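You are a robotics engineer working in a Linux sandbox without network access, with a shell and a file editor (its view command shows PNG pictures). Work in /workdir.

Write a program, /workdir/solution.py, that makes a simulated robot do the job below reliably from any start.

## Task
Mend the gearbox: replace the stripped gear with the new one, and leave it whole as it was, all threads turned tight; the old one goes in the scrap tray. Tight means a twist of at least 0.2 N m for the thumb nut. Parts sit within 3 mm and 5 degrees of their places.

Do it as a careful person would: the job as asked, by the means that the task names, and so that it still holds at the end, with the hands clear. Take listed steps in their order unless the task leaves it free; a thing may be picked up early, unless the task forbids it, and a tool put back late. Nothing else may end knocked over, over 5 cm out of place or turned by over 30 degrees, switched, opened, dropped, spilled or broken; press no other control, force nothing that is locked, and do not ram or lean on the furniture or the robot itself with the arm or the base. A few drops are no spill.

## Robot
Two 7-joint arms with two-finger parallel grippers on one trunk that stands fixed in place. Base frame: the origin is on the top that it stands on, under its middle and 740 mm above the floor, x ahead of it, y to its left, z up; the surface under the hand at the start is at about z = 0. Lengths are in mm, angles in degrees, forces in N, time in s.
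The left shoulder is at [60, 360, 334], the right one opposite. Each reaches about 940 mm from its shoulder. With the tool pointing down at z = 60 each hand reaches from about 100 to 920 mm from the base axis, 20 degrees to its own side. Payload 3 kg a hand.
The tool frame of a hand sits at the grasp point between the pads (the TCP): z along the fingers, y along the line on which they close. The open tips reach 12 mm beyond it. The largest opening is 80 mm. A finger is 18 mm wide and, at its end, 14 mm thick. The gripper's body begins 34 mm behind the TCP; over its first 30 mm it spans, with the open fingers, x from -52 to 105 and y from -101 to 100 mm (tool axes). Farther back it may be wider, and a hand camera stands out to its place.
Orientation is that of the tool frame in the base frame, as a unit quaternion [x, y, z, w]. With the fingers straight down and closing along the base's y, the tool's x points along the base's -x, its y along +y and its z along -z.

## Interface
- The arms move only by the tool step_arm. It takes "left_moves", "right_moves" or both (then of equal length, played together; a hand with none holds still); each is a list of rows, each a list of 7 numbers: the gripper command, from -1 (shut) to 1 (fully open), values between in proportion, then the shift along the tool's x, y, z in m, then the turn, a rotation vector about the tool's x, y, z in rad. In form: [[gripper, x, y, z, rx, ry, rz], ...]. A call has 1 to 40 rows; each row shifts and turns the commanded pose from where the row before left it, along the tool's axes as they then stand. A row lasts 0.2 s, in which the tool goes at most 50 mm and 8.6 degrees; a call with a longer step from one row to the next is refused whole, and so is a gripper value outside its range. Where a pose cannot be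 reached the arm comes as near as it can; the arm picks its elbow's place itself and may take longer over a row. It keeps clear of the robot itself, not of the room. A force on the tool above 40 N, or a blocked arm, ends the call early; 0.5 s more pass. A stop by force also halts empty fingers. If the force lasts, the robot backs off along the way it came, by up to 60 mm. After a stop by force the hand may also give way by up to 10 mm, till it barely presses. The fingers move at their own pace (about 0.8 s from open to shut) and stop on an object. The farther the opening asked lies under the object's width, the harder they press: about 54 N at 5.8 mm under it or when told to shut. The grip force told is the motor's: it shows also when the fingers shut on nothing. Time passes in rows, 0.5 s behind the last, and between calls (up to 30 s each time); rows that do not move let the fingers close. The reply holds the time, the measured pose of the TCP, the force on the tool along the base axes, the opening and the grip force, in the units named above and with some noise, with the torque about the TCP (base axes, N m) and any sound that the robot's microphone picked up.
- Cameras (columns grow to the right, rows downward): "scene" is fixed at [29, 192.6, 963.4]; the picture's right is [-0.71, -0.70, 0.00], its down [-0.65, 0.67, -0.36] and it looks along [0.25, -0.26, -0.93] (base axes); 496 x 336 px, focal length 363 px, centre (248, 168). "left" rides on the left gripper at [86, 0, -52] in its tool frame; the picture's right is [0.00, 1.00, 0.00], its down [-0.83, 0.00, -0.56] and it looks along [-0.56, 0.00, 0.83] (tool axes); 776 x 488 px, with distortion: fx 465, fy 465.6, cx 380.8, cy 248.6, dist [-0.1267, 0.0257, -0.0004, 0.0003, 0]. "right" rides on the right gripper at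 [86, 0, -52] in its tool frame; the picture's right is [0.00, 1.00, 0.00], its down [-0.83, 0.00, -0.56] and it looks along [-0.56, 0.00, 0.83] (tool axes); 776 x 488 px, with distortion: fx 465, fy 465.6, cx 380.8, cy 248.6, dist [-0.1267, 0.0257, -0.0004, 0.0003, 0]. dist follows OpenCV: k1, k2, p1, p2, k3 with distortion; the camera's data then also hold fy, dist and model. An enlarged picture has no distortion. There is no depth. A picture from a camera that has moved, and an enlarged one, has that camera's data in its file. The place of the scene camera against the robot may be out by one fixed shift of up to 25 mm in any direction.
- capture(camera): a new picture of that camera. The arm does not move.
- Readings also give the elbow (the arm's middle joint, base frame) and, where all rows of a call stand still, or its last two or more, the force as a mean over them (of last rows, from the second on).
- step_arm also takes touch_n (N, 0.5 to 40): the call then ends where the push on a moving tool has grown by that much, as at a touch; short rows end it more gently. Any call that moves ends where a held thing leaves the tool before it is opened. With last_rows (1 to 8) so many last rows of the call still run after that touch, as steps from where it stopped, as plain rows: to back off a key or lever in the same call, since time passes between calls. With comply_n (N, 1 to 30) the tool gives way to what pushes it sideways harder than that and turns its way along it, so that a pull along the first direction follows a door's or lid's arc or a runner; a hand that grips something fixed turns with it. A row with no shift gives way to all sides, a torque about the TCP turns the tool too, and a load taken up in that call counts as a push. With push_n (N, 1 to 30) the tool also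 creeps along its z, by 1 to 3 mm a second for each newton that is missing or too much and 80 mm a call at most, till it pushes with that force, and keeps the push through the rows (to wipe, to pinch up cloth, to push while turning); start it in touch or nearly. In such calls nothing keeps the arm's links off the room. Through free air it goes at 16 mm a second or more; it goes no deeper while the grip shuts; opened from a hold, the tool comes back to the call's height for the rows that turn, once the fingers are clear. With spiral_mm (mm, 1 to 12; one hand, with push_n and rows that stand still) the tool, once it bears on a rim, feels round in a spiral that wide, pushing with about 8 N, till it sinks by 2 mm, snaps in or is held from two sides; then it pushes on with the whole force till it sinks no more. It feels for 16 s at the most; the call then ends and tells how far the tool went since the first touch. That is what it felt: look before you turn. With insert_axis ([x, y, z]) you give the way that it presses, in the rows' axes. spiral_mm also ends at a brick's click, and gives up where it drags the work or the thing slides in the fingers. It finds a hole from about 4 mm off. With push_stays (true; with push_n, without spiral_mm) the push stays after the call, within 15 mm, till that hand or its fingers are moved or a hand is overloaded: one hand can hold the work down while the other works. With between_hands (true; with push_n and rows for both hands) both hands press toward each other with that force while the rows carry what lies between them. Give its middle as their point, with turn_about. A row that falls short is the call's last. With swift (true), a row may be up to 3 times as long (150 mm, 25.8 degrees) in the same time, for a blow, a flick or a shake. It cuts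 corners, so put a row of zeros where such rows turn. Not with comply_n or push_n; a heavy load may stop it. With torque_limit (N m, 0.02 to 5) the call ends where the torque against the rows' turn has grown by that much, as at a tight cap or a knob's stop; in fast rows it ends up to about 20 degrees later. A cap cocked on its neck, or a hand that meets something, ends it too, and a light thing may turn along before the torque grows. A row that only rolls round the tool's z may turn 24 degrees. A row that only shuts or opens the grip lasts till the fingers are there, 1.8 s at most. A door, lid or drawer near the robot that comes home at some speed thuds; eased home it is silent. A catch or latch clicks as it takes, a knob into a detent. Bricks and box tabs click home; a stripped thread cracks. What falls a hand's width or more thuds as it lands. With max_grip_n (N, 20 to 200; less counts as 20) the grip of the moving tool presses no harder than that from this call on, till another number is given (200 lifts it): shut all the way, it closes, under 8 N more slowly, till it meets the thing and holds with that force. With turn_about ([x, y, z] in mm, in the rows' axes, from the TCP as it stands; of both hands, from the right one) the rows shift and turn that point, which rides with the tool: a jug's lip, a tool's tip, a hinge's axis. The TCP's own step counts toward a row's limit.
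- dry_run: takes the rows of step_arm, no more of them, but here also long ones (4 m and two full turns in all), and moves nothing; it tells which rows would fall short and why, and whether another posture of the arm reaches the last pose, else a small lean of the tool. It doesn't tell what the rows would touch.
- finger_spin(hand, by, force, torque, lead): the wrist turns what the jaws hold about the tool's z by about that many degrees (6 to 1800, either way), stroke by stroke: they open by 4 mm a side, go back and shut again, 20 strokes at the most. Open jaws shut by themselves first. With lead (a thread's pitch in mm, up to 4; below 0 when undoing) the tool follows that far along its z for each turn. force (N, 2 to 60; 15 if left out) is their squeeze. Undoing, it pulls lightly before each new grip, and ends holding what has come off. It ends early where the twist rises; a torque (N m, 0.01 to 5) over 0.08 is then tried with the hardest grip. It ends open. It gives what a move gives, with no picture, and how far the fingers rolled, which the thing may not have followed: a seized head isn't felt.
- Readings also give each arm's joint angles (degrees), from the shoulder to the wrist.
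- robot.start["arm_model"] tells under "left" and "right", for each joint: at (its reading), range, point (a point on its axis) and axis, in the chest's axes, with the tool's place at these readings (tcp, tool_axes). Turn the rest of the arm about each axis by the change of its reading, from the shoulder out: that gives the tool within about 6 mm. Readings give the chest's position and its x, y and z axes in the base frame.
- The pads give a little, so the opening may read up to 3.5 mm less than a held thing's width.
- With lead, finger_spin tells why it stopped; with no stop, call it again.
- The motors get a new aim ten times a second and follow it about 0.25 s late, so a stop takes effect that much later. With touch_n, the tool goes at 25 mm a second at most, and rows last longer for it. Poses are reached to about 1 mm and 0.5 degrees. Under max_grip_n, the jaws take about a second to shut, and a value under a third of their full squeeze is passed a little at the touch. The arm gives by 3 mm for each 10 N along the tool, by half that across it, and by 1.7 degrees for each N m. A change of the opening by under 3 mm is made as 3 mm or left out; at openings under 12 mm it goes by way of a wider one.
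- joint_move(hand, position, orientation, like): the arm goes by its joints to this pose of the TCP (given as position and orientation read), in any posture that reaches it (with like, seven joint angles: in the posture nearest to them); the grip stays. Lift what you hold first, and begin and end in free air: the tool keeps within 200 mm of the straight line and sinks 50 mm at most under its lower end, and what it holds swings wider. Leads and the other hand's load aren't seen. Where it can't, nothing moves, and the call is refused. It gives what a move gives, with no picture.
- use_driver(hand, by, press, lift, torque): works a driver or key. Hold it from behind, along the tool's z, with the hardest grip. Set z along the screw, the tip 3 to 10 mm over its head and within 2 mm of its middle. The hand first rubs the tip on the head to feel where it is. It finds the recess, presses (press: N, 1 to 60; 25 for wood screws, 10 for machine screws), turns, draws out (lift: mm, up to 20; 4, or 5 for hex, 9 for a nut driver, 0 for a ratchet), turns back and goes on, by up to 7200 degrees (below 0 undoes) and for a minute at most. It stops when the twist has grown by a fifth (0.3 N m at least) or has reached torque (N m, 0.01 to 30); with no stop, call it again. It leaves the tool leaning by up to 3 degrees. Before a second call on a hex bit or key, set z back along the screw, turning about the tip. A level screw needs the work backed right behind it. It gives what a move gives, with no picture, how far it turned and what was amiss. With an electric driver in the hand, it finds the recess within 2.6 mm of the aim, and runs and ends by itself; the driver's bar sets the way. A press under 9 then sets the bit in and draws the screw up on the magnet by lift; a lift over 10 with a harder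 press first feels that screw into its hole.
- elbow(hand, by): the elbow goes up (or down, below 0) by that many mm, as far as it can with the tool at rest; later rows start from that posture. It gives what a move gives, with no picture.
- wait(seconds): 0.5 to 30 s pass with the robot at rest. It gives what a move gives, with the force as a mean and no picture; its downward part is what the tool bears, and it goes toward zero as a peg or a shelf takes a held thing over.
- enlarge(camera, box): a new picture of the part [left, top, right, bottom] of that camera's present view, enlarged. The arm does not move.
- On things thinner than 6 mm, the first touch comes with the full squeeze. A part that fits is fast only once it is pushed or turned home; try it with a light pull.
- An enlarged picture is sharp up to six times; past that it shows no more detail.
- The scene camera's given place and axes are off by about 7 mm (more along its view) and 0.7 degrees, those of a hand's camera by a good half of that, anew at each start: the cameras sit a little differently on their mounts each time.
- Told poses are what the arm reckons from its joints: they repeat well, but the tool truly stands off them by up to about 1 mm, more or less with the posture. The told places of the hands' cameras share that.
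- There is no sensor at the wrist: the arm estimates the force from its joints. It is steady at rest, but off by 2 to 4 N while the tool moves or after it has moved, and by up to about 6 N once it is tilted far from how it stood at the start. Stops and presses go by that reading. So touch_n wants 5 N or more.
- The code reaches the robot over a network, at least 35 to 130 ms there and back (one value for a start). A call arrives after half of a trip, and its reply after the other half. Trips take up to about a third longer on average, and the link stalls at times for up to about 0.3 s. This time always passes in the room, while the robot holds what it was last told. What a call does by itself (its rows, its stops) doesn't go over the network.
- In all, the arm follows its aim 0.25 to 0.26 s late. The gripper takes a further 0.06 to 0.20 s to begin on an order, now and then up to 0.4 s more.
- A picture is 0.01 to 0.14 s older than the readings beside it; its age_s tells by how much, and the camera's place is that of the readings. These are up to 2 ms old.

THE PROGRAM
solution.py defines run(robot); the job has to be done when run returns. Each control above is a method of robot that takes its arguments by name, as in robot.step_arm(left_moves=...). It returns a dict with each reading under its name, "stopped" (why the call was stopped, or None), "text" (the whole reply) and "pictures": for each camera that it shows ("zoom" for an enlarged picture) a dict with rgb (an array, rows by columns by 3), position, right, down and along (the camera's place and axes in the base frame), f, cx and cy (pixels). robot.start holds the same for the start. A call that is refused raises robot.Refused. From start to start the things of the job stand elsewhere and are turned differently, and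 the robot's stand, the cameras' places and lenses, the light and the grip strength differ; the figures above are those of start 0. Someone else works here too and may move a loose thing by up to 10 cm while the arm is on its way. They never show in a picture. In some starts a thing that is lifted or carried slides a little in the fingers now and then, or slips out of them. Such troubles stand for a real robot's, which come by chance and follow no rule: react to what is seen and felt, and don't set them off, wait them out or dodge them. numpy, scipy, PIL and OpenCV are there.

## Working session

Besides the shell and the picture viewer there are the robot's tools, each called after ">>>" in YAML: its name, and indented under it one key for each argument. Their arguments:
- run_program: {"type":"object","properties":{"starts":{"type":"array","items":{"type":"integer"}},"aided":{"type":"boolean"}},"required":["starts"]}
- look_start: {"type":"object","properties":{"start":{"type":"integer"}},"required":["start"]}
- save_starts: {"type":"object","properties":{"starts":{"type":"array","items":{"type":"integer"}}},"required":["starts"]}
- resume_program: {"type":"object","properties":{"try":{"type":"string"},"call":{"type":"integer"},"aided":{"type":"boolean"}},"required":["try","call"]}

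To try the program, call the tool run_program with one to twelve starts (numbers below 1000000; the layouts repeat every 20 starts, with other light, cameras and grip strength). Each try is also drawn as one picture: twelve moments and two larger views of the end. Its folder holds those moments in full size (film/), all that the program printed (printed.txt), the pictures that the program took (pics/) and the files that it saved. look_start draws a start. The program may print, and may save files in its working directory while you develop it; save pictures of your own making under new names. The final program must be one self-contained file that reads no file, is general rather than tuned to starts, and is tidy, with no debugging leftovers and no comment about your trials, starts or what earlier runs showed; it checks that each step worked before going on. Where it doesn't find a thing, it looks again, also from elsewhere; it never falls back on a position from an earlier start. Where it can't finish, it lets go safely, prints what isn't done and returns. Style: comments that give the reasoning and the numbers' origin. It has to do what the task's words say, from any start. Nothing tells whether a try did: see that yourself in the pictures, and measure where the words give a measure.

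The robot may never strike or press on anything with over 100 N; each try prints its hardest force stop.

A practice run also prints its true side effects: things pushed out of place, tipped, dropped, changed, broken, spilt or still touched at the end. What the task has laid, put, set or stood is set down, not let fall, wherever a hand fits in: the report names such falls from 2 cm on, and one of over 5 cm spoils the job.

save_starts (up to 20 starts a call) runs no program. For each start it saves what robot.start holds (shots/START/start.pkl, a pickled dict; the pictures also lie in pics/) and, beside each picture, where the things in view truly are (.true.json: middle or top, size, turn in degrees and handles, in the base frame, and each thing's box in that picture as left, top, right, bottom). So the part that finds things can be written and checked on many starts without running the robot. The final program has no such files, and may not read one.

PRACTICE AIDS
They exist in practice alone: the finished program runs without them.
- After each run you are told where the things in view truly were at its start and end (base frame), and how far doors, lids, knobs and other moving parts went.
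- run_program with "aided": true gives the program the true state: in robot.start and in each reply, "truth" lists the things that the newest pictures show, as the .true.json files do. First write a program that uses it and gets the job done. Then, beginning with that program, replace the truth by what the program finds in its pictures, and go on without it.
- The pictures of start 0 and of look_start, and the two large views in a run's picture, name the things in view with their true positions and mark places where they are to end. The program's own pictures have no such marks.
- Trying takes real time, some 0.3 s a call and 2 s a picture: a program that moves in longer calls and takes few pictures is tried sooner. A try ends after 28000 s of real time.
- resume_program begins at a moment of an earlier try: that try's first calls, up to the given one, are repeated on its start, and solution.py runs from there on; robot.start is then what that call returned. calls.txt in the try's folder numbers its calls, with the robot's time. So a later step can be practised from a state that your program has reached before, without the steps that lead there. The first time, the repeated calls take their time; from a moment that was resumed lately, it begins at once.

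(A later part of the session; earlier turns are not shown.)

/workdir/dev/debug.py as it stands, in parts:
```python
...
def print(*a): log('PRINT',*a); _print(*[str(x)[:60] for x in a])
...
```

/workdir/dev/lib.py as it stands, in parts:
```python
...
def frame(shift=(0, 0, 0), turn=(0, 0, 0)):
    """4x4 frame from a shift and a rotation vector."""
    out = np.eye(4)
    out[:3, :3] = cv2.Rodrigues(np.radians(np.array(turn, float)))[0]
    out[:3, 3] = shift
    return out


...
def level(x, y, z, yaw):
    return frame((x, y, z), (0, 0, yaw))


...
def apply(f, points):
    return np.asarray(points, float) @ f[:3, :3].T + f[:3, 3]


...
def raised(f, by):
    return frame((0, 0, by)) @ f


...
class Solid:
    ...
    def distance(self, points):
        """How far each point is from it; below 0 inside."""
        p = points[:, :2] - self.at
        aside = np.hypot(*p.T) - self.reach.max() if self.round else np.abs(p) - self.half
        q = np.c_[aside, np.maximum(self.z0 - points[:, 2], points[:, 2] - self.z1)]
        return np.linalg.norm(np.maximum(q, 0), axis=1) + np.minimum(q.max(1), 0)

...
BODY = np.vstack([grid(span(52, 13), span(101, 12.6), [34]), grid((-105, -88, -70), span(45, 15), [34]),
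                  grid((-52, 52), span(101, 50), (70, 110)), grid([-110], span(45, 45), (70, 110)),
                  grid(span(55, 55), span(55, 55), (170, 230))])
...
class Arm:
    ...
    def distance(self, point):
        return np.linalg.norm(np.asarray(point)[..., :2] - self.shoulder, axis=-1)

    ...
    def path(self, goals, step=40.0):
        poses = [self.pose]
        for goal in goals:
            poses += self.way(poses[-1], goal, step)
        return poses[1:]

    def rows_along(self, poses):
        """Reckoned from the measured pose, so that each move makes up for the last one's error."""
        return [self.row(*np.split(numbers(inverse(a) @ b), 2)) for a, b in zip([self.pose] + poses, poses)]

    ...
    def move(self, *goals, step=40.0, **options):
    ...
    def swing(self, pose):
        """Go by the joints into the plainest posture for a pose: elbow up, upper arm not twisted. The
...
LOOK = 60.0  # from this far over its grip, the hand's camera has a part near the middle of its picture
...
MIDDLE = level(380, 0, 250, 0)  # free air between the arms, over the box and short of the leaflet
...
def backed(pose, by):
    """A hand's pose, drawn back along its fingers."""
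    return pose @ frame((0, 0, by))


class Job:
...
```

View /workdir/runs/045_start217/film.png

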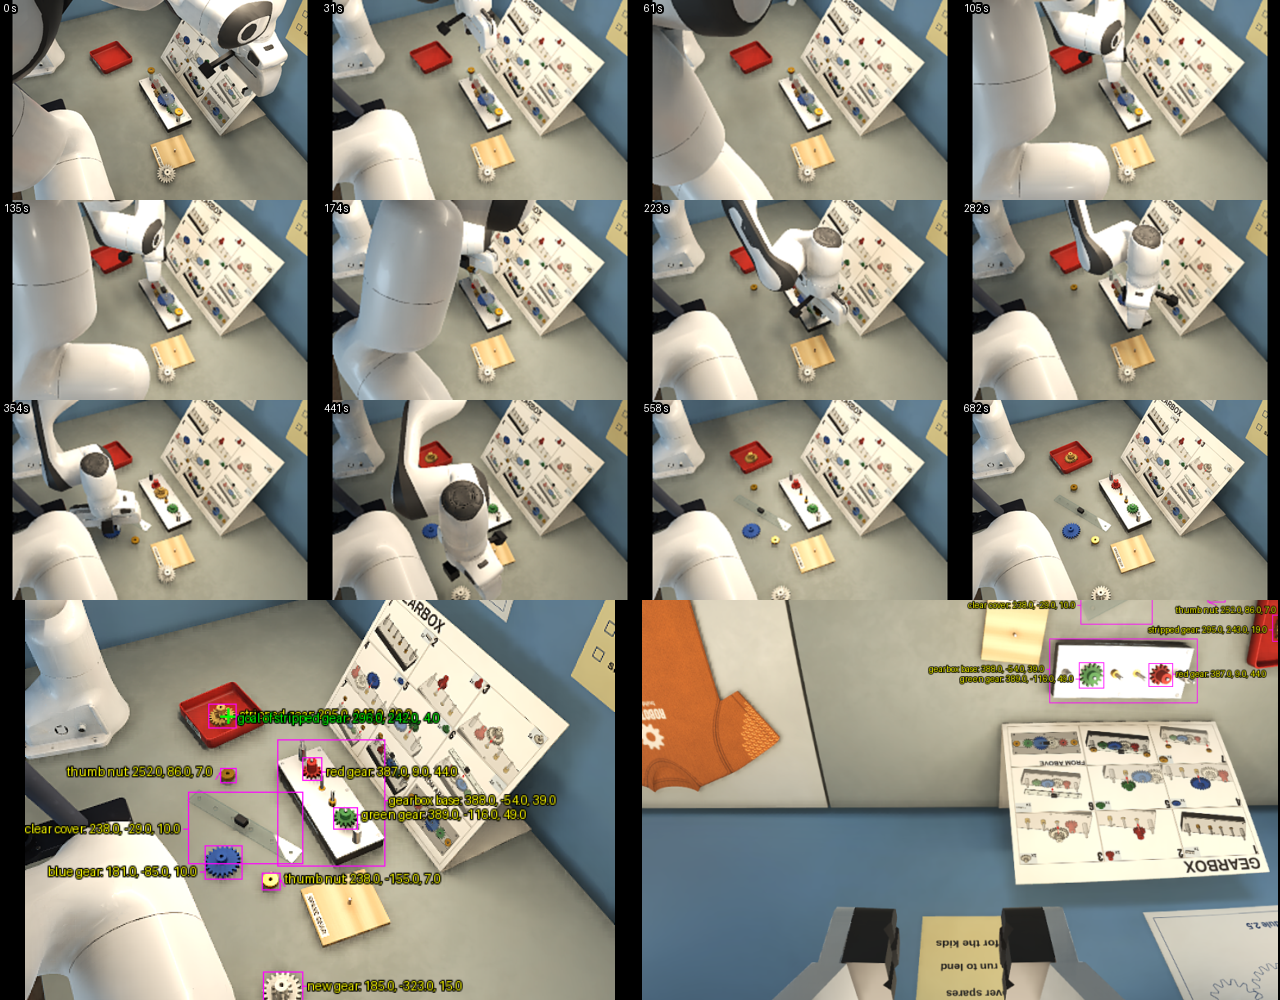

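```bash
cd /workdir/dev; cat > x3.py <<'EOF'

def run(robot):
    job=Job(robot); L,R=job.arms; b=job.bench
    out=open('x.txt','w')
    def P(*a): print(*a,file=out,flush=True)
    P('joints',L.joints,R.joints)
    def dry(arm,poses):
        r=robot.dry_run(**{arm.side+'_moves':arm.rows_along(poses)})
        return r
    for arm in (L,R):
        arm.move(arm.gate); arm.swing(MIDDLE); arm.opening=27
        first=True
        for yaw in range(0,360,30):
            for tip in (0,-18,18):
                g=level(185,-323,25.5,yaw)@frame(turn=(0,tip,0))@frame((0,0,7.5))
                poses=arm.path([raised(backed(g,LOOK),60)],49)
                if len(poses)>36: poses=poses[::-1][::2][::-1]
                poses=poses+[backed(g,LOOK),backed(g,30),g]
                try: r=dry(arm,poses)
                except robot.Refused as e: P(arm.side,yaw,tip,'REF',e); continue
                if first: P({k:v for k,v in r.items() if k!='pictures'}); first=False
                P(arm.side,yaw,tip,len(poses),'stand',b.stands.distance(apply(g,BODY)).round(),'|',r['text'].replace('\n',' ')[:420])
        arm.swing(arm.gate); arm.move(arm.perch)
EOF
cat lib.py x3.py > ../solution.py; tail -3 ../runs/045_start217/calls.txt
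```

```text
232 678.1 s joint_move
233 680.2 s joint_move
234 682.1 s step_arm
```

>>> resume_program:
  try: "045_start217"
  call: 234
  aided: true

```text
start 217: the program crashed; ended at 682 s after 0 calls; force stops 0; side effects: none; picture: runs/046_start217/film.png
truly, at the start (base frame, mm): gearbox base middle [388.0, -55.0, 39.0], turned -89.0 degrees; red gear middle [387.0, 8.0, 44.0], turned -89.0 degrees; new gear middle [276.0, -301.0, 22.0], turned -124.0 degrees; blue gear middle [388.0, -72.0, 49.0], turned -89.0 degrees; green gear middle [389.0, -117.0, 49.0], turned -89.0 degrees; clear cover middle [388.0, -55.0, 70.0], turned -89.0 degrees; thumb nut middle [387.0, 47.0, 72.0], turned -89.0 degrees; thumb nut middle [389.0, -157.0, 72.0], turned -89.0 degrees; stripped gear middle [391.0, -31.0, 44.0], turned -89.0 degrees; scrap top [296.0, 242.0, 4.0], turned -80.0 degrees; gearbox leaflet middle [583.0, -43.0, 133.0], turned -88.0 degrees; gear board middle [324.0, -244.0, 12.0], turned -95.0 degrees; scrap tray middle [296.0, 242.0, 14.0], turned -80.0 degrees
truly, at the end (base frame, mm): gearbox base middle [388.0, -54.0, 39.0], turned -89.0 degrees; red gear middle [387.0, 9.0, 44.0], turned -89.0 degrees; new gear middle [185.0, -323.0, 15.0], turned -142.0 degrees; blue gear middle [181.0, -85.0, 10.0], turned -69.0 degrees; green gear middle [389.0, -116.0, 49.0], turned -89.0 degrees; clear cover middle [238.0, -29.0, 10.0], turned -60.0 degrees; thumb nut middle [252.0, 86.0, 7.0], turned -119.0 degrees; thumb nut middle [238.0, -155.0, 7.0], turned -145.0 degrees; stripped gear middle [295.0, 243.0, 19.0], turned 15.0 degrees; scrap top [296.0, 242.0, 4.0], turned -80.0 degrees
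Traceback (most recent call last):
  File "solution.py", line 1651, in run
    job=Job(robot); L,R=job.arms; b=job.bench
  File "solution.py", line 1000, in __init__
    self.arms = [Arm(robot, 'left'), Arm(robot, 'right')]
                 ~~~^^^^^^^^^^^^^^^
  File "solution.py", line 481, in __init__
    self.mount = inverse(self.pose) @ View(robot.start['pictures'][side]).told
                                           ~~~~~~~~~~~~~~~~~~~~~~~^^^^^^
KeyError: 'left'
```

```bash
cd /workdir/dev; cp final_v1.py ../solution.py; md5sum ../solution.py; wc -l ../solution.py core.py arm.py see.py job.py; cat x3.py; ls ../runs | tail -15
```

```text
6bf1ede1f21a232767ec81a127a75306  ../solution.py
  1648 ../solution.py
   448 core.py
   143 arm.py
   375 see.py
   682 job.py
  3296 total

def run(robot):
    job=Job(robot); L,R=job.arms; b=job.bench
    out=open('x.txt','w')
    def P(*a): print(*a,file=out,flush=True)
    P('joints',L.joints,R.joints)
    def dry(arm,poses):
        r=robot.dry_run(**{arm.side+'_moves':arm.rows_along(poses)})
        return r
    for arm in (L,R):
        arm.move(arm.gate); arm.swing(MIDDLE); arm.opening=27
        first=True
        for yaw in range(0,360,30):
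            for tip in (0,-18,18):
                g=level(185,-323,25.5,yaw)@frame(turn=(0,tip,0))@frame((0,0,7.5))
                poses=arm.path([raised(backed(g,LOOK),60)],49)
                if len(poses)>36: poses=poses[::-1][::2][::-1]
                poses=poses+[backed(g,LOOK),backed(g,30),g]
                try: r=dry(arm,poses)
                except robot.Refused as e: P(arm.side,yaw,tip,'REF',e); continue
                if first: P({k:v for k,v in r.items() if k!='pictures'}); first=False
                P(arm.side,yaw,tip,len(poses),'stand',b.stands.distance(apply(g,BODY)).round(),'|',r['text'].replace('\n',' ')[:420])
        arm.swing(arm.gate); arm.move(arm.perch)
044_start206
044_start207
044_start208
044_start209
045_start210
045_start211
045_start212
045_start213
045_start214
045_start215
045_start216
045_start217
045_start218
045_start219
046_start217
```

View /workdir/dev/v.png

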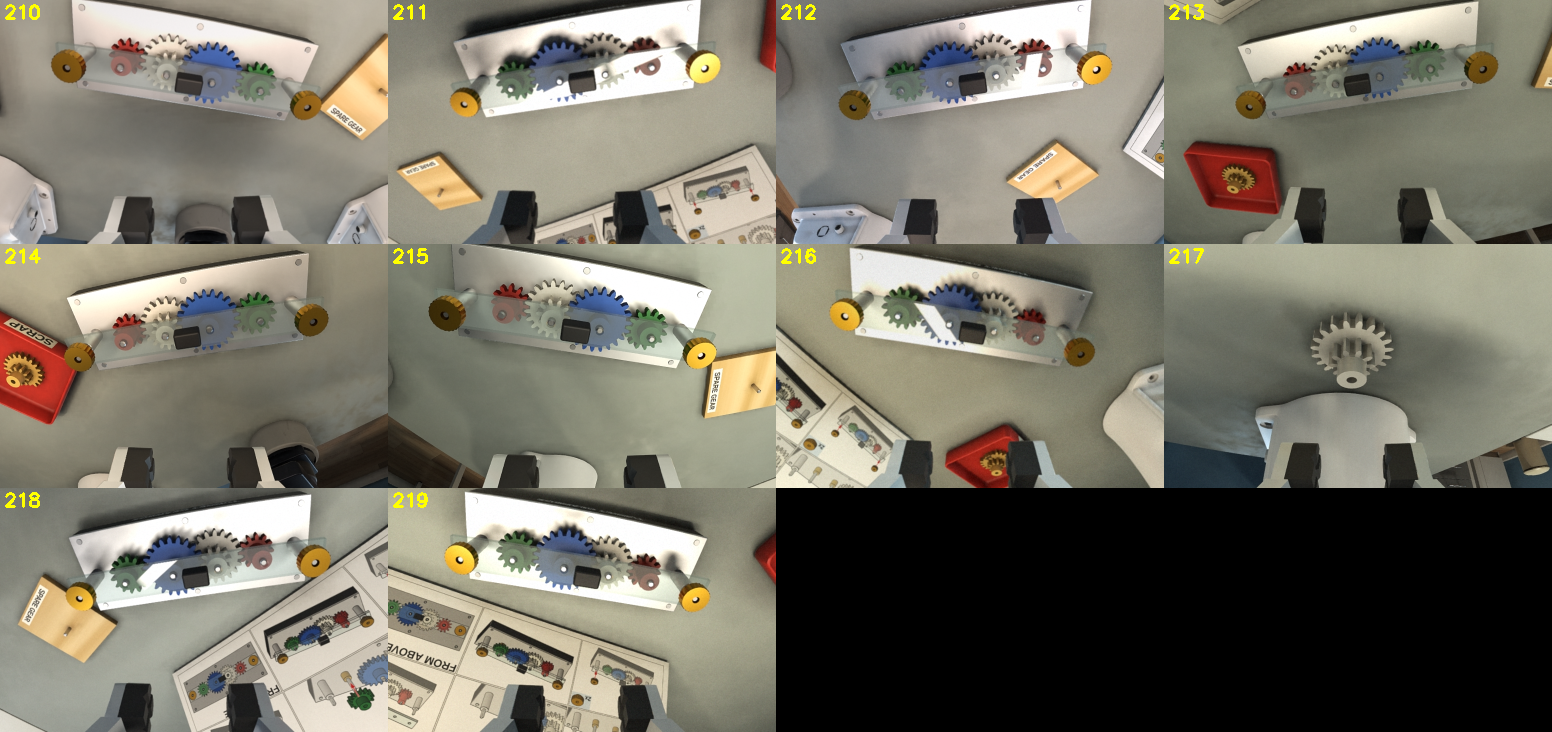

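View /workdir/runs/045_start210/film.png

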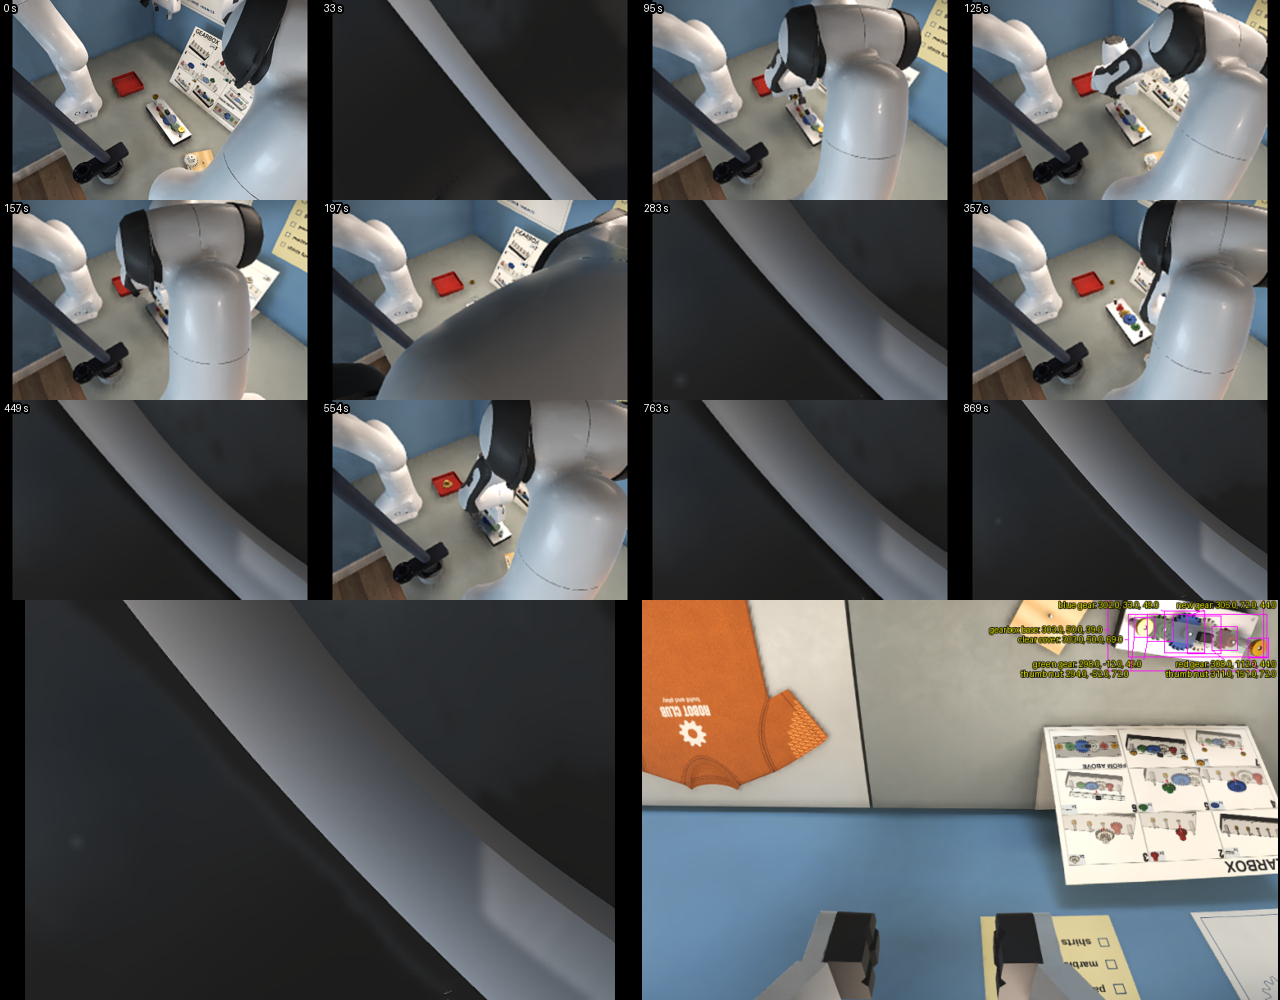

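```bash
cd /workdir/dev; cat arm.py; cat build.sh
```

```text
# ---------------------------------------------------------------- the arms

class Trouble(Exception):
    """A step went wrong in a way that looking again and repeating it may mend."""


FLIP = np.diag([-1.0, 1, -1, 1])  # a hand's pose here is its tool frame with z up: level when pointing down
# Points on the gripper's body, from its given spans: a rail along y, the camera's bracket toward -x, the wrist.
BODY = np.vstack([grid(span(52, 13), span(101, 12.6), [34]), grid((-105, -88, -70), span(45, 15), [34]),
                  grid((-52, 52), span(101, 50), (70, 110)), grid([-110], span(45, 45), (70, 110)),
                  grid(span(55, 55), span(55, 55), (170, 230))])


def finger(opening, sign):
    """Points on one finger, in the hand's frame: it grows thicker away from its tip."""
    return np.array([(x, sign * (opening / 2 + share * thick), z) for x in (-9.5, 0, 9.5) for share in (0, 0.5, 1)
                     for thick, z in ((14.5, -12), (17, 0), (20, 13), (31, 24), (42, 34))])


def fingers(opening):
    return np.vstack([finger(opening, -1), finger(opening, 1)])


class Arm:
    def __init__(self, robot, side):
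        self.robot, self.side = robot, side
        self.sign = 1 if side == 'left' else -1
        self.shoulder = np.array([60.0, 360.0 * self.sign])
        self.read(robot.start)
        self.opening = self.width  # what the rows ask of the fingers
        self.mount = inverse(self.pose) @ View(robot.start['pictures'][side]).told
        self.calibrated = False
        self.barred = []  # poses that it fell short of, or was blocked on its way to
        # It waits high over its own side, where the other arm passes beneath. Going up straight ahead of
        # the shoulder, from the gate, keeps the elbow off the side wall and the wrist short of the shelf.
        self.gate, self.perch = level(370, 345 * self.sign, 370, 0), level(300, 345 * self.sign, 620, 0)

    def read(self, reply):
        tool = np.eye(4)
        tool[:3, :3] = Rotation.from_quat(reply[self.side + '_orientation']).as_matrix()
        tool[:3, 3] = reply[self.side + '_position']
        self.pose, self.width = tool @ FLIP, reply[self.side + '_width']
        self.joints, self.twist = reply[self.side + '_joint angles'], reply[self.side + '_wrist_torque'][2]

    def order(self, control, **arguments):
        """Call one of the robot's moves; returns why it was stopped, or None."""
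        try:
            reply = control(**arguments)
        except self.robot.Refused as refusal:
            raise Trouble(f'a move was refused: {refusal}') from refusal
        self.read(reply)
        return reply['stopped']

    def distance(self, point):
        return np.linalg.norm(np.asarray(point)[..., :2] - self.shoulder, axis=-1)

    def bearing(self, point):
        d = np.asarray(point)[..., :2] - self.shoulder
        return np.degrees(np.arctan2(d[..., 1], d[..., 0]))

    def easy_yaw(self, point):
        """The yaw at which the last joint stands in the middle of its range (-209 to 119 degrees)."""
        return self.bearing(point) - 45 * self.sign

    def row(self, shift=(0, 0, 0), turn=(0, 0, 0)):
        flip = np.diag(FLIP)[:3]
        return [min(self.opening / 40 - 1, 1.0), *(flip * shift / 1000).tolist(), *np.radians(flip * turn).tolist()]

    def play(self, rows, **options):
        return self.order(self.robot.step_arm, **{self.side + '_moves': rows}, **options)

    def way(self, start, goal, step):
        """Poses along a straight line, bent out where it would pass too near the shoulder. A big turn
        takes the way round that keeps the last joint off its stops."""
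        ends = []
        for pose in (start, goal):
            near = self.easy_yaw(pose[:3, 3])
            if ends and abs(wrap(heading(goal) - heading(start))) < 30:
                near = ends[0][6]
            ends.append(np.r_[pose[:3, 3], lean(pose), near + wrap(heading(pose) - near)])
        nearest = min(self.distance(ends[0]), self.distance(ends[1]), 360)
        ways = ends[0] + np.linspace(0, 1, 200)[:, None] * (ends[1] - ends[0])
        outward = unit(ways[:, :2] - self.shoulder)
        ways[:, :2] = self.shoulder + outward * np.maximum(self.distance(ways), nearest)[:, None]
        d = np.diff(ways, axis=0)
        turn = np.hypot(np.linalg.norm(d[:, 3:6], axis=1), d[:, 6]) / 7.5  # a row turns by 8.6 degrees at most
        cost = np.r_[0, np.cumsum(np.maximum(np.linalg.norm(d[:, :3], axis=1) / step, turn) + 1e-6)]
        shares = np.linspace(0, cost[-1], 2 + int(cost[-1]))[1:]
        return [leaning(w[:3], w[3:6], w[6]) for w in np.array([np.interp(shares, cost, c) for c in ways.T]).T]

    def path(self, goals, step=40.0):
        poses = [self.pose]
        for goal in goals:
            poses += self.way(poses[-1], goal, step)
        return poses[1:]

    def rows_along(self, poses):
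        """Reckoned from the measured pose, so that each move makes up for the last one's error."""
        return [self.row(*np.split(numbers(inverse(a) @ b), 2)) for a, b in zip([self.pose] + poses, poses)]

    def rows_rolling(self, angle, step, rise=0.0):
        count = int(abs(angle) / step) + 1
        return [self.row((0, 0, rise / count), (0, 0, angle / count))] * count

    def move(self, *goals, step=40.0, **options):
        poses = self.path(goals, step)
        for first in range(0, len(poses), 40):  # a call takes 40 rows
            leg = poses[first:first + 40]
            stop = self.play(self.rows_along(leg), **options)
            if stop:
                self.barred += [leg[-1]] * ('blocked' in stop)
                return stop
            if apart(self.pose, leg[-1]) > 8:  # the arm keeps clear of the robot by falling short
                self.barred.append(leg[-1])
                raise Trouble(f'the {self.side} hand cannot get there')
        return None

    def grip(self, opening, **options):
        self.opening = opening
        return self.play([self.row()], **options)

    def swing(self, pose):
        """Go by the joints into the plainest posture for a pose: elbow up, upper arm not twisted. The
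        angles are those of the arm's model, for a hand that points down or across at the other one."""
        if tilt(pose) < 45:
            bearing = self.bearing(pose[:3, 3])
            like = [-self.sign * bearing, -20, 0, 145, 0, 60, self.sign * wrap(heading(pose) - bearing)]
        else:
            like = [10, 0, 10, 160, 110, 82, self.sign * heading(pose) - 72]
        try:
            return self.order(self.robot.joint_move, hand=self.side, position=pose[:3, 3].tolist(),
                              orientation=Rotation.from_matrix((pose @ FLIP)[:3, :3]).as_quat().tolist(),
                              like=[float(angle) for angle in like])
        except Trouble:  # no way by the joints: go straight, in whatever posture
            return self.move(pose)

    def look(self):
        """A picture, blind where the fingers are; widely so while the camera's place is in doubt."""
        view = View(self.robot.capture(camera=self.side)['pictures'][self.side])
        view.hand, view.pose = self.pose, self.pose @ self.mount
        return view.without([apply(self.pose, finger(self.width, s)) for s in (-1, 1)], 3 if self.calibrated else 40)
#!/bin/bash
cd /workdir/dev; cat core.py arm.py see.py job.py > lib.py
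if [ "$1" = final ]; then cp lib.py ../solution.py; else cat lib.py debug.py > ../solution.py; fi
python -m py_compile ../solution.py && python -m pyflakes lib.py 2>/dev/null; wc -l ../solution.py
```

```bash
cd /workdir/dev; sed -n 1,345p job.py
```

```text
# ---------------------------------------------------------------- the job

# Pointing down, an arm turns its hand easily between these distances from its shoulder, and tolerably
# up to SPARE beyond them. Farther out to its own side than ASIDE, its elbow may swing out to a wall.
NEAR, FAR, ASIDE, SPARE = 430.0, 740.0, 200.0, 60.0
LOOK = 60.0  # from this far over its grip, the hand's camera has a part near the middle of its picture
SIGHT = np.linspace((-15, 0, 14), (-86, 0, 52 + LOOK), 8)  # the camera's line of sight then, in the grip's frame
# Grips. On a seated nut the pads slip at about 0.012 N m for each newton, so a nut cannot be overdone.
FIRM_N, SPIN_N, HARDEST_N = 40, 25, 200
TOUCH_N = 6  # just over the force estimate's error
TIGHT = 0.3  # N m: what is asked, and 0.1 for the estimate's error
EMPTY = 9.0  # an opening under this is narrower than anything that is held here
# Tilts of a part in the hand, which may lean by 40 degrees. Up to the first, it can be set down so that it
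# falls on its foot; beyond the second, the other hand can take its top.
RIGHTABLE, OVERTURNED = 82, 140
MIDDLE = level(380, 0, 250, 0)  # free air between the arms, over the box and short of the leaflet
MEETING = (355, 0, 245)  # where the hands meet, pointing at each other, well over the box
# Places to look from. The hand stays under 420 mm: the wrist must keep clear of the shelf over the table.
STATIONS = [leaning(position, (0, pitch, 0), 0) for position, pitch in (
    ((350, 0, 410), 30), ((350, 0, 380), 12), ((380, -200, 300), 34), ((380, 200, 300), 34), ((330, 0, 300), 42))]

Grasp = namedtuple('Grasp', 'pose width worth')


def backed(pose, by):
    """A hand's pose, drawn back along its fingers."""
    return pose @ frame((0, 0, by))


class Job:
    def __init__(self, robot):
        self.arms = [Arm(robot, 'left'), Arm(robot, 'right')]
        self.arm = self.arms[0]  # the one at work; the other waits on its perch
        self.bench = Bench()
        self.misses = 0  # failed tries of the present step

    # ------------------------------------------------------------ getting about

    def load(self):
        return next(iter(self.bench.on(self.arm)), None)

    def check(self, stop=None):
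        """After a move: what was held is still held, and nothing stopped the arm."""
        arm, part = self.arm, self.load()
        if part and stop:
            arm.play([arm.row()] * 2)  # lets the fingers shut, if they have come to be empty
        if part and arm.width < EMPTY:
            part.put(None)
            raise Trouble(f'the {part.name} slipped out of the fingers')
        if stop:
            raise Trouble(stop)

    def feel(self, goal, step, force):
        """Go toward a pose until something is in the way; says whether something was."""
        stop = self.arm.move(goal, step=step, touch_n=force)
        if stop and 'left the tool' in stop:
            self.check(stop)
        self.check()
        return bool(stop)

    def shift(self, goal, step=10):
        self.check(self.arm.move(goal, step=step))

    def travel(self, goal):
        """Up, across and down, as low as leaves 10 mm of room: what falls then falls least. Over the
        table 35 mm are kept, for a part may lie there unseen. Close to the robot, the hand may have
        to do its turning at the other end of the way."""
        arm, bench, part = self.arm, self.bench, self.load()
        carried = [apply(part.local, part.corners)] if part else []
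        points = np.vstack([BODY, fingers(arm.opening or arm.width), *carried])
        options = []
        for height in np.arange(60, 320, 10):
            start, end = (raised(pose, max(height - pose[2, 3], 0)) for pose in (arm.pose, goal))
            across = frame(end[:3, 3] - start[:3, 3])
            for via, detour in ((across @ start, 40), (inverse(across) @ end, 40), (end, 0)):
                swept = apply_each(arm.way(start, via, 12) + arm.way(via, end, 12), points)
                room = min(bench.clearance(swept, [bench.stands]).min(), swept[..., 2].min() - 25, 10)
                options.append((room, min(bench.stands.distance(swept).min(), 10), -height - detour, [start, via, end]))
            if room == 10:
                break
        self.check(arm.move(*max(options, key=lambda option: option[:3])[3], goal, step=22 if part else 40))

    def straighten(self):
        """Undo the twist that the arm gathers as it picks its elbow's place move by move."""
        self.travel(MIDDLE)
        self.check(self.arm.swing(MIDDLE))

    def retire(self, arm):
        self.check(arm.swing(arm.gate) or arm.move(arm.perch))

    def use(self, arm):
        if arm is not self.arm:
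            self.straighten()
            self.retire(self.arm)
            self.arm = arm
            self.check(arm.move(arm.gate) or arm.swing(MIDDLE))

    def reach(self, arm, points):
        """By how much the worst of the points lies within the arm's easy range."""
        d = arm.distance(points)
        return np.min([d - NEAR, FAR - d, ASIDE - arm.sign * np.asarray(points)[..., 1]], axis=0).min(-1)

    def arm_for(self, *points):
        """The arm at work if it suits these points about as well as the other."""
        return max(self.arms, key=lambda arm: min(self.reach(arm, points), 0) + 10 * (arm is self.arm))

    def ease(self, poses, opening, arm=None):
        """How well the hand fits at each pose. 20 mm of room are plenty for its body and 3 for the
        fingers; the last joint should keep 45 degrees from its stops, and the wrist 30 mm from full
        stretch. After a miss, some other side is favoured, so that the next try sees and takes things
        differently, and whatever is like a pose that the arm fell short of is shunned."""
        arm, poses = arm or self.arm, np.asarray(poses)
        body, tips = (self.bench.clearance(apply_each(poses, points)) for points in (BODY, fingers(opening)))
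        body = np.minimum(body, self.bench.stands.distance(apply_each(backed(poses, 2 * LOOK), BODY)))  # the forearm
        bend = np.abs(wrap(heading(poses) - arm.easy_yaw(poses[:, :3, 3])))
        wrist = arm.distance(backed(poses, 200 + LOOK)[:, :3, 3])
        worth = (np.minimum(body, 20) + 3 * np.minimum(body - 4, 0)
                 + 2 * np.minimum(tips, 3) + 20 * np.minimum(tips - 0.5, 0)
                 - 0.02 * bend - 0.5 * np.maximum(bend - 115, 0)
                 - 0.2 * np.maximum(NEAR - SPARE - wrist, 0) - np.maximum(wrist - FAR - 30, 0)
                 + 3 * min(self.misses, 3) * np.cos(np.radians(heading(poses) + 137 * self.misses)))
        for barred in arm.barred:
            near = np.linalg.norm(poses[:, :2, 3] - barred[:2, 3], axis=1) < 70
            worth -= 25 * near * np.maximum(1 - np.abs(wrap(heading(poses) - heading(barred))) / 90, 0)
        return worth

    def ease_at_box(self, poses, opening, arm=None):
        """Facing across the box, the camera sees most of it."""
        return self.ease(poses, opening, arm) + 5 * np.abs(np.asarray(poses)[:, :3, 1] @ self.bench.box.pose[:3, 0])

    # ------------------------------------------------------------ looking

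    def search(self, *things):
        """Look from one place after another until all the things are found; returns those that are not."""
        missing = list(things)
        for station in np.roll(STATIONS, -(self.misses // 3), axis=0):
            if missing:
                self.travel(station)
                view = self.arm.look()
                missing = [thing for thing in missing if not self.bench.find(view, thing)]
        return missing

    def locate(self, thing):
        if self.search(thing):
            raise Trouble(f'the {thing.name} is nowhere to be seen')

    def lost(self, thing):
        """A thing is not where it was. Find it, then begin the step again."""
        self.locate(thing)
        raise Trouble(f'the {thing.name} was not in its place')

    def look_at_box(self):
        view = self.arm.look()
        if not self.bench.see_box(view):
            self.lost(self.bench.box)
        return view

    def look_at(self, part):
        if part.carrier is self.bench.box:
            seen = self.bench.see_fitted(self.look_at_box(), part)
        else:
            seen = self.bench.see_loose(self.arm.look(), part)
        if not seen:
            self.lost(part)

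    def calibrate(self, arm):
        """The camera sits up to 10 mm off its told place. Seen from four sides, the box must come out
        at one place, flat on the table: that tells the camera's true place on the hand."""
        box = self.bench.box
        self.use(arm)
        start = level(*box.pose[:2, 3], 0, heading(box.pose))
        aim = apply(start, (0, 0, 50))
        away = np.r_[unit(aim[:2] - arm.shoulder), 0]
        outward = np.cross([0, 0, 1], away) * np.clip((520 - arm.distance(aim)) / 10, -10, 20)  # eases the reach
        sights = []
        for aside, yaw in [(0, -100), (12, -30), (-12, 40), (0, 110)][::-arm.sign]:
            self.travel(backed(leaning(aim, outward + aside * away, arm.easy_yaw(aim) + yaw), 130))
            view = arm.look()
            box.put(start)
            if not self.bench.see_box(view, 16, 6):
                self.lost(box)
            sights.append((view.pose, inverse(view.pose) @ box.pose))

        def misfit(x):  # in standard deviations of the arm's own error
            true = frame(x[6:9]) @ start @ frame(turn=x[9:])
            return np.concatenate([numbers(inverse(true) @ told @ frame(x[:3], x[3:6]) @ seen)
                                   / [0.4, 0.4, 0.5, 0.3, 0.3, 0.2] for told, seen in sights])

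        likely = np.array([5, 5, 5, 0.5, 0.5, 0.5, 20, 20, 1, 0.4, 0.4, 5])
        x = least_squares(lambda x: np.r_[misfit(x), x / likely], np.zeros(12), loss='soft_l1').x
        box.put(frame(x[6:9]) @ start @ frame(turn=x[9:]))
        if np.abs(misfit(x)).max() > 6:
            raise Trouble('the views of the gearbox disagree')
        arm.mount, arm.calibrated = arm.mount @ frame(x[:3], x[3:6]), True

    def make_room(self):
        """Both hands rise over the leaflet's top, and the right one goes to its perch."""
        left, right = self.arms
        self.check(left.move(raised(left.pose, max(310 - left.pose[2, 3], 0)))
                   or right.move(raised(right.pose, max(310 - right.pose[2, 3], 0)), right.gate, right.perch))

    def survey(self):
        bench = self.bench
        if bench.box in self.search(bench.box, bench.leaflet):
            raise Trouble('the gearbox is nowhere to be seen')
        for arm in self.arms:
            if not arm.calibrated:
                self.calibrate(arm)
        missing = self.search(bench.tray, bench.board, bench.leaflet, bench.new)
        if bench.tray in missing or bench.new in missing:
            raise Trouble('not found: ' + ', '.join(thing.name for thing in missing))

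    # ------------------------------------------------------------ taking a part

    def grasp_for(self, part, arm):
        """The best pose of a hand on a part, with the part's width there and its worth. In the box a
        part is taken straight from above; elsewhere as straight as the room and a tilt of 40 degrees
        allow, and from a side where nothing hides it. A grip that cannot bring it upright comes last."""
        bench, options = self.bench, []
        in_box = part.carrier is bench.box
        for way in part.ways:
            fit = tilt(way.frames) < 1 if in_box else tilt(part.pose @ way.frames) < 40
            if fit.any():
                frames, opening = way.frames[fit], way.width + 9
                worth = (self.ease_at_box if in_box else self.ease)(part.pose @ frames, opening, arm)
                if not in_box:
                    worth += 0.7 * np.minimum(bench.clearance(apply_each(part.pose @ frames, SIGHT), [part]) - 12, 0)
                if part is bench.cover and not in_box:  # the same grip has to do at the box too
                    worth += np.minimum(self.ease(raised(bench.box.pose, part.seat) @ frames, opening, arm) - 10, 0)
                askew = tilt(frames)
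                worth -= 0.4 * np.minimum(askew, 180 - askew) + 1.5 * way.short
                worth -= 30 * ((askew > RIGHTABLE) & (askew < OVERTURNED))
                options.append(Grasp(part.pose @ frames[worth.argmax()], way.width, worth.max()))
        if not options:
            self.lost(part)
        return max(options, key=lambda grasp: grasp.worth)

    def come_over(self, part):
        """Bring the open hand over a part until it is seen where it was seen last, for it may be on the
        move. Returns the pose in which to grip it, and its width."""
        arm, carrier = self.arm, part.carrier
        goal, width, _ = self.grasp_for(part, arm)
        for _ in range(5):
            arm.opening, before = width + 9, part.place
            self.travel(backed(goal, LOOK))
            self.look_at(part)
            if part.carrier is not carrier:
                raise Trouble(f'the {part.name} turns out to be on its pin')
            goal, width, _ = self.grasp_for(part, arm)
            moved = np.linalg.norm(part.place - before)
            if moved < 2.5 and apart(backed(goal, LOOK), arm.pose) < 25:
                arm.opening = width + 9
                return goal, width
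            if moved > 25:
                break
        raise Trouble(f'the {part.name} has moved')

    def reach_down(self, goal):
        """Bring the open fingers down round a part, feeling for anything in their way."""
        arm = self.arm
        if self.feel(backed(goal, 30), 5, 12) or self.feel(goal, 4, 8):
            if (inverse(goal) @ arm.pose)[2, 3] > 3:
                raise Trouble('the fingers met something on their way down')
            self.shift(backed(arm.pose, 1))

    def shut_on(self, arm, part, goal, width):
        """Grip a part. The pads centre and square it; along them it sits as the hand missed its goal."""
        arm.grip(0, max_grip_n=FIRM_N)
        if not width - 5 < arm.width < width + 2.5:
            raise Trouble(f'the fingers missed the {part.name}')
        part.carrier, part.local = arm, frame((inverse(arm.pose) @ goal)[:3, 3] * [1, 0, 1]) @ inverse(goal) @ part.pose

    def pick_up(self, part, goal, width):
        """Lift the part between the fingers off its pin or off the table; put it back if it hangs on."""
        arm, bench = self.arm, self.bench
        pinned, z, turn = part.carrier is bench.box, part.local[2, 3], heading(part.local)
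        self.shut_on(arm, part, goal, width)
        start, box = arm.pose, bench.box.pose
        caught = self.feel(raised(start, part.tip + 4 - z if pinned else 20), 4, 10)
        if pinned and not caught and bench.see_box(arm.look(), 6, 6):
            caught = apply(inverse(box) @ bench.box.pose, (part.along, 0, 0))[2] > 5
        bench.box.put(box)
        if caught:
            self.feel(start, 4, 10)
            self.let_go(part)
            if pinned:
                bench.pin(part, z, turn)
            raise Trouble(f'the {part.name} did not come free')

    def take(self, part, goals, spare):
        """With the arm that suits both the part and the goals, or else the one that suits the part,
        unless the other has a far better grasp on it. After three misses its place is in doubt."""
        if part.pose is None or part.carrier is None and self.misses % 4 == 3:
            self.locate(part)
        choice = self.arm_for(part.place, *goals)
        if self.reach(choice, [part.place, *goals]) < -spare:
            choice = self.arm_for(part.place)
        self.use(max(self.arms, key=lambda arm: self.grasp_for(part, arm).worth + 20 * (arm is choice)))
        goal, width = self.come_over(part)
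        self.reach_down(goal)
        if part in self.bench.nuts and part.carrier:
            goal = self.unscrew(part)
        self.pick_up(part, goal, width)

    def fetch(self, part, *goals):
        """End with the part upright in a hand that reaches the goals. One that lay overturned goes from
        hand to hand. One that is still askew then, or in the wrong hand, is laid down and taken anew.
        The table may have no spot that suits both arms, so each round puts up with a worse reach."""
        for spare in SPARE + 30 * np.arange(5):
            if self.load() is not part:
                self.take(part, goals, spare)
                if tilt(part.local) > OVERTURNED:
                    self.turn_over(part)
            if tilt(part.local) > 22:
                self.lay_down(part, [self.arm])
            elif goals and self.reach(self.arm, goals) < -spare and self.arm_for(*goals) is not self.arm:
                self.lay_down(part, self.arms)
            else:
                return
        raise Trouble(f'the {part.name} cannot be brought upright')

    def turn_over(self, part):
        """The hands point at each other, their fingers crossed, and the free one takes the part's top."""
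        giver, taker = self.arm, self.arms[self.arm is self.arms[0]]
        offer = leaning(MEETING, (-90 * giver.sign, 0, 0), 90 * giver.sign)
        facing = leaning(MEETING, (-90 * taker.sign, 0, 0), 0)
        self.bench.see_held(giver.look(), part)
        self.straighten()
        try:
            self.check(giver.swing(offer))
            self.shift(offer @ frame(turn=-lean(part.local @ FLIP)))  # the part's axis along the line between them
            goal = frame((part.pose @ part.grip)[:3, 3] - MEETING) @ facing
            taker.opening = part.width + 20  # each arm is off by up to 1 mm, and so is the part in the hand
            self.check(taker.move(taker.gate) or taker.swing(backed(goal, LOOK)) or taker.move(backed(goal, 25)))
            self.check(taker.move(goal, step=4, touch_n=8))
            self.shut_on(taker, part, goal, part.width)
            self.arm = taker
        finally:
            idle = giver if self.arm is taker else taker
            idle.grip(min(max(idle.width + 12, 30), 80))
            if tilt(idle.pose) > 45:
                idle.move(backed(idle.pose, LOOK), step=10)
                idle.swing(idle.gate)
```

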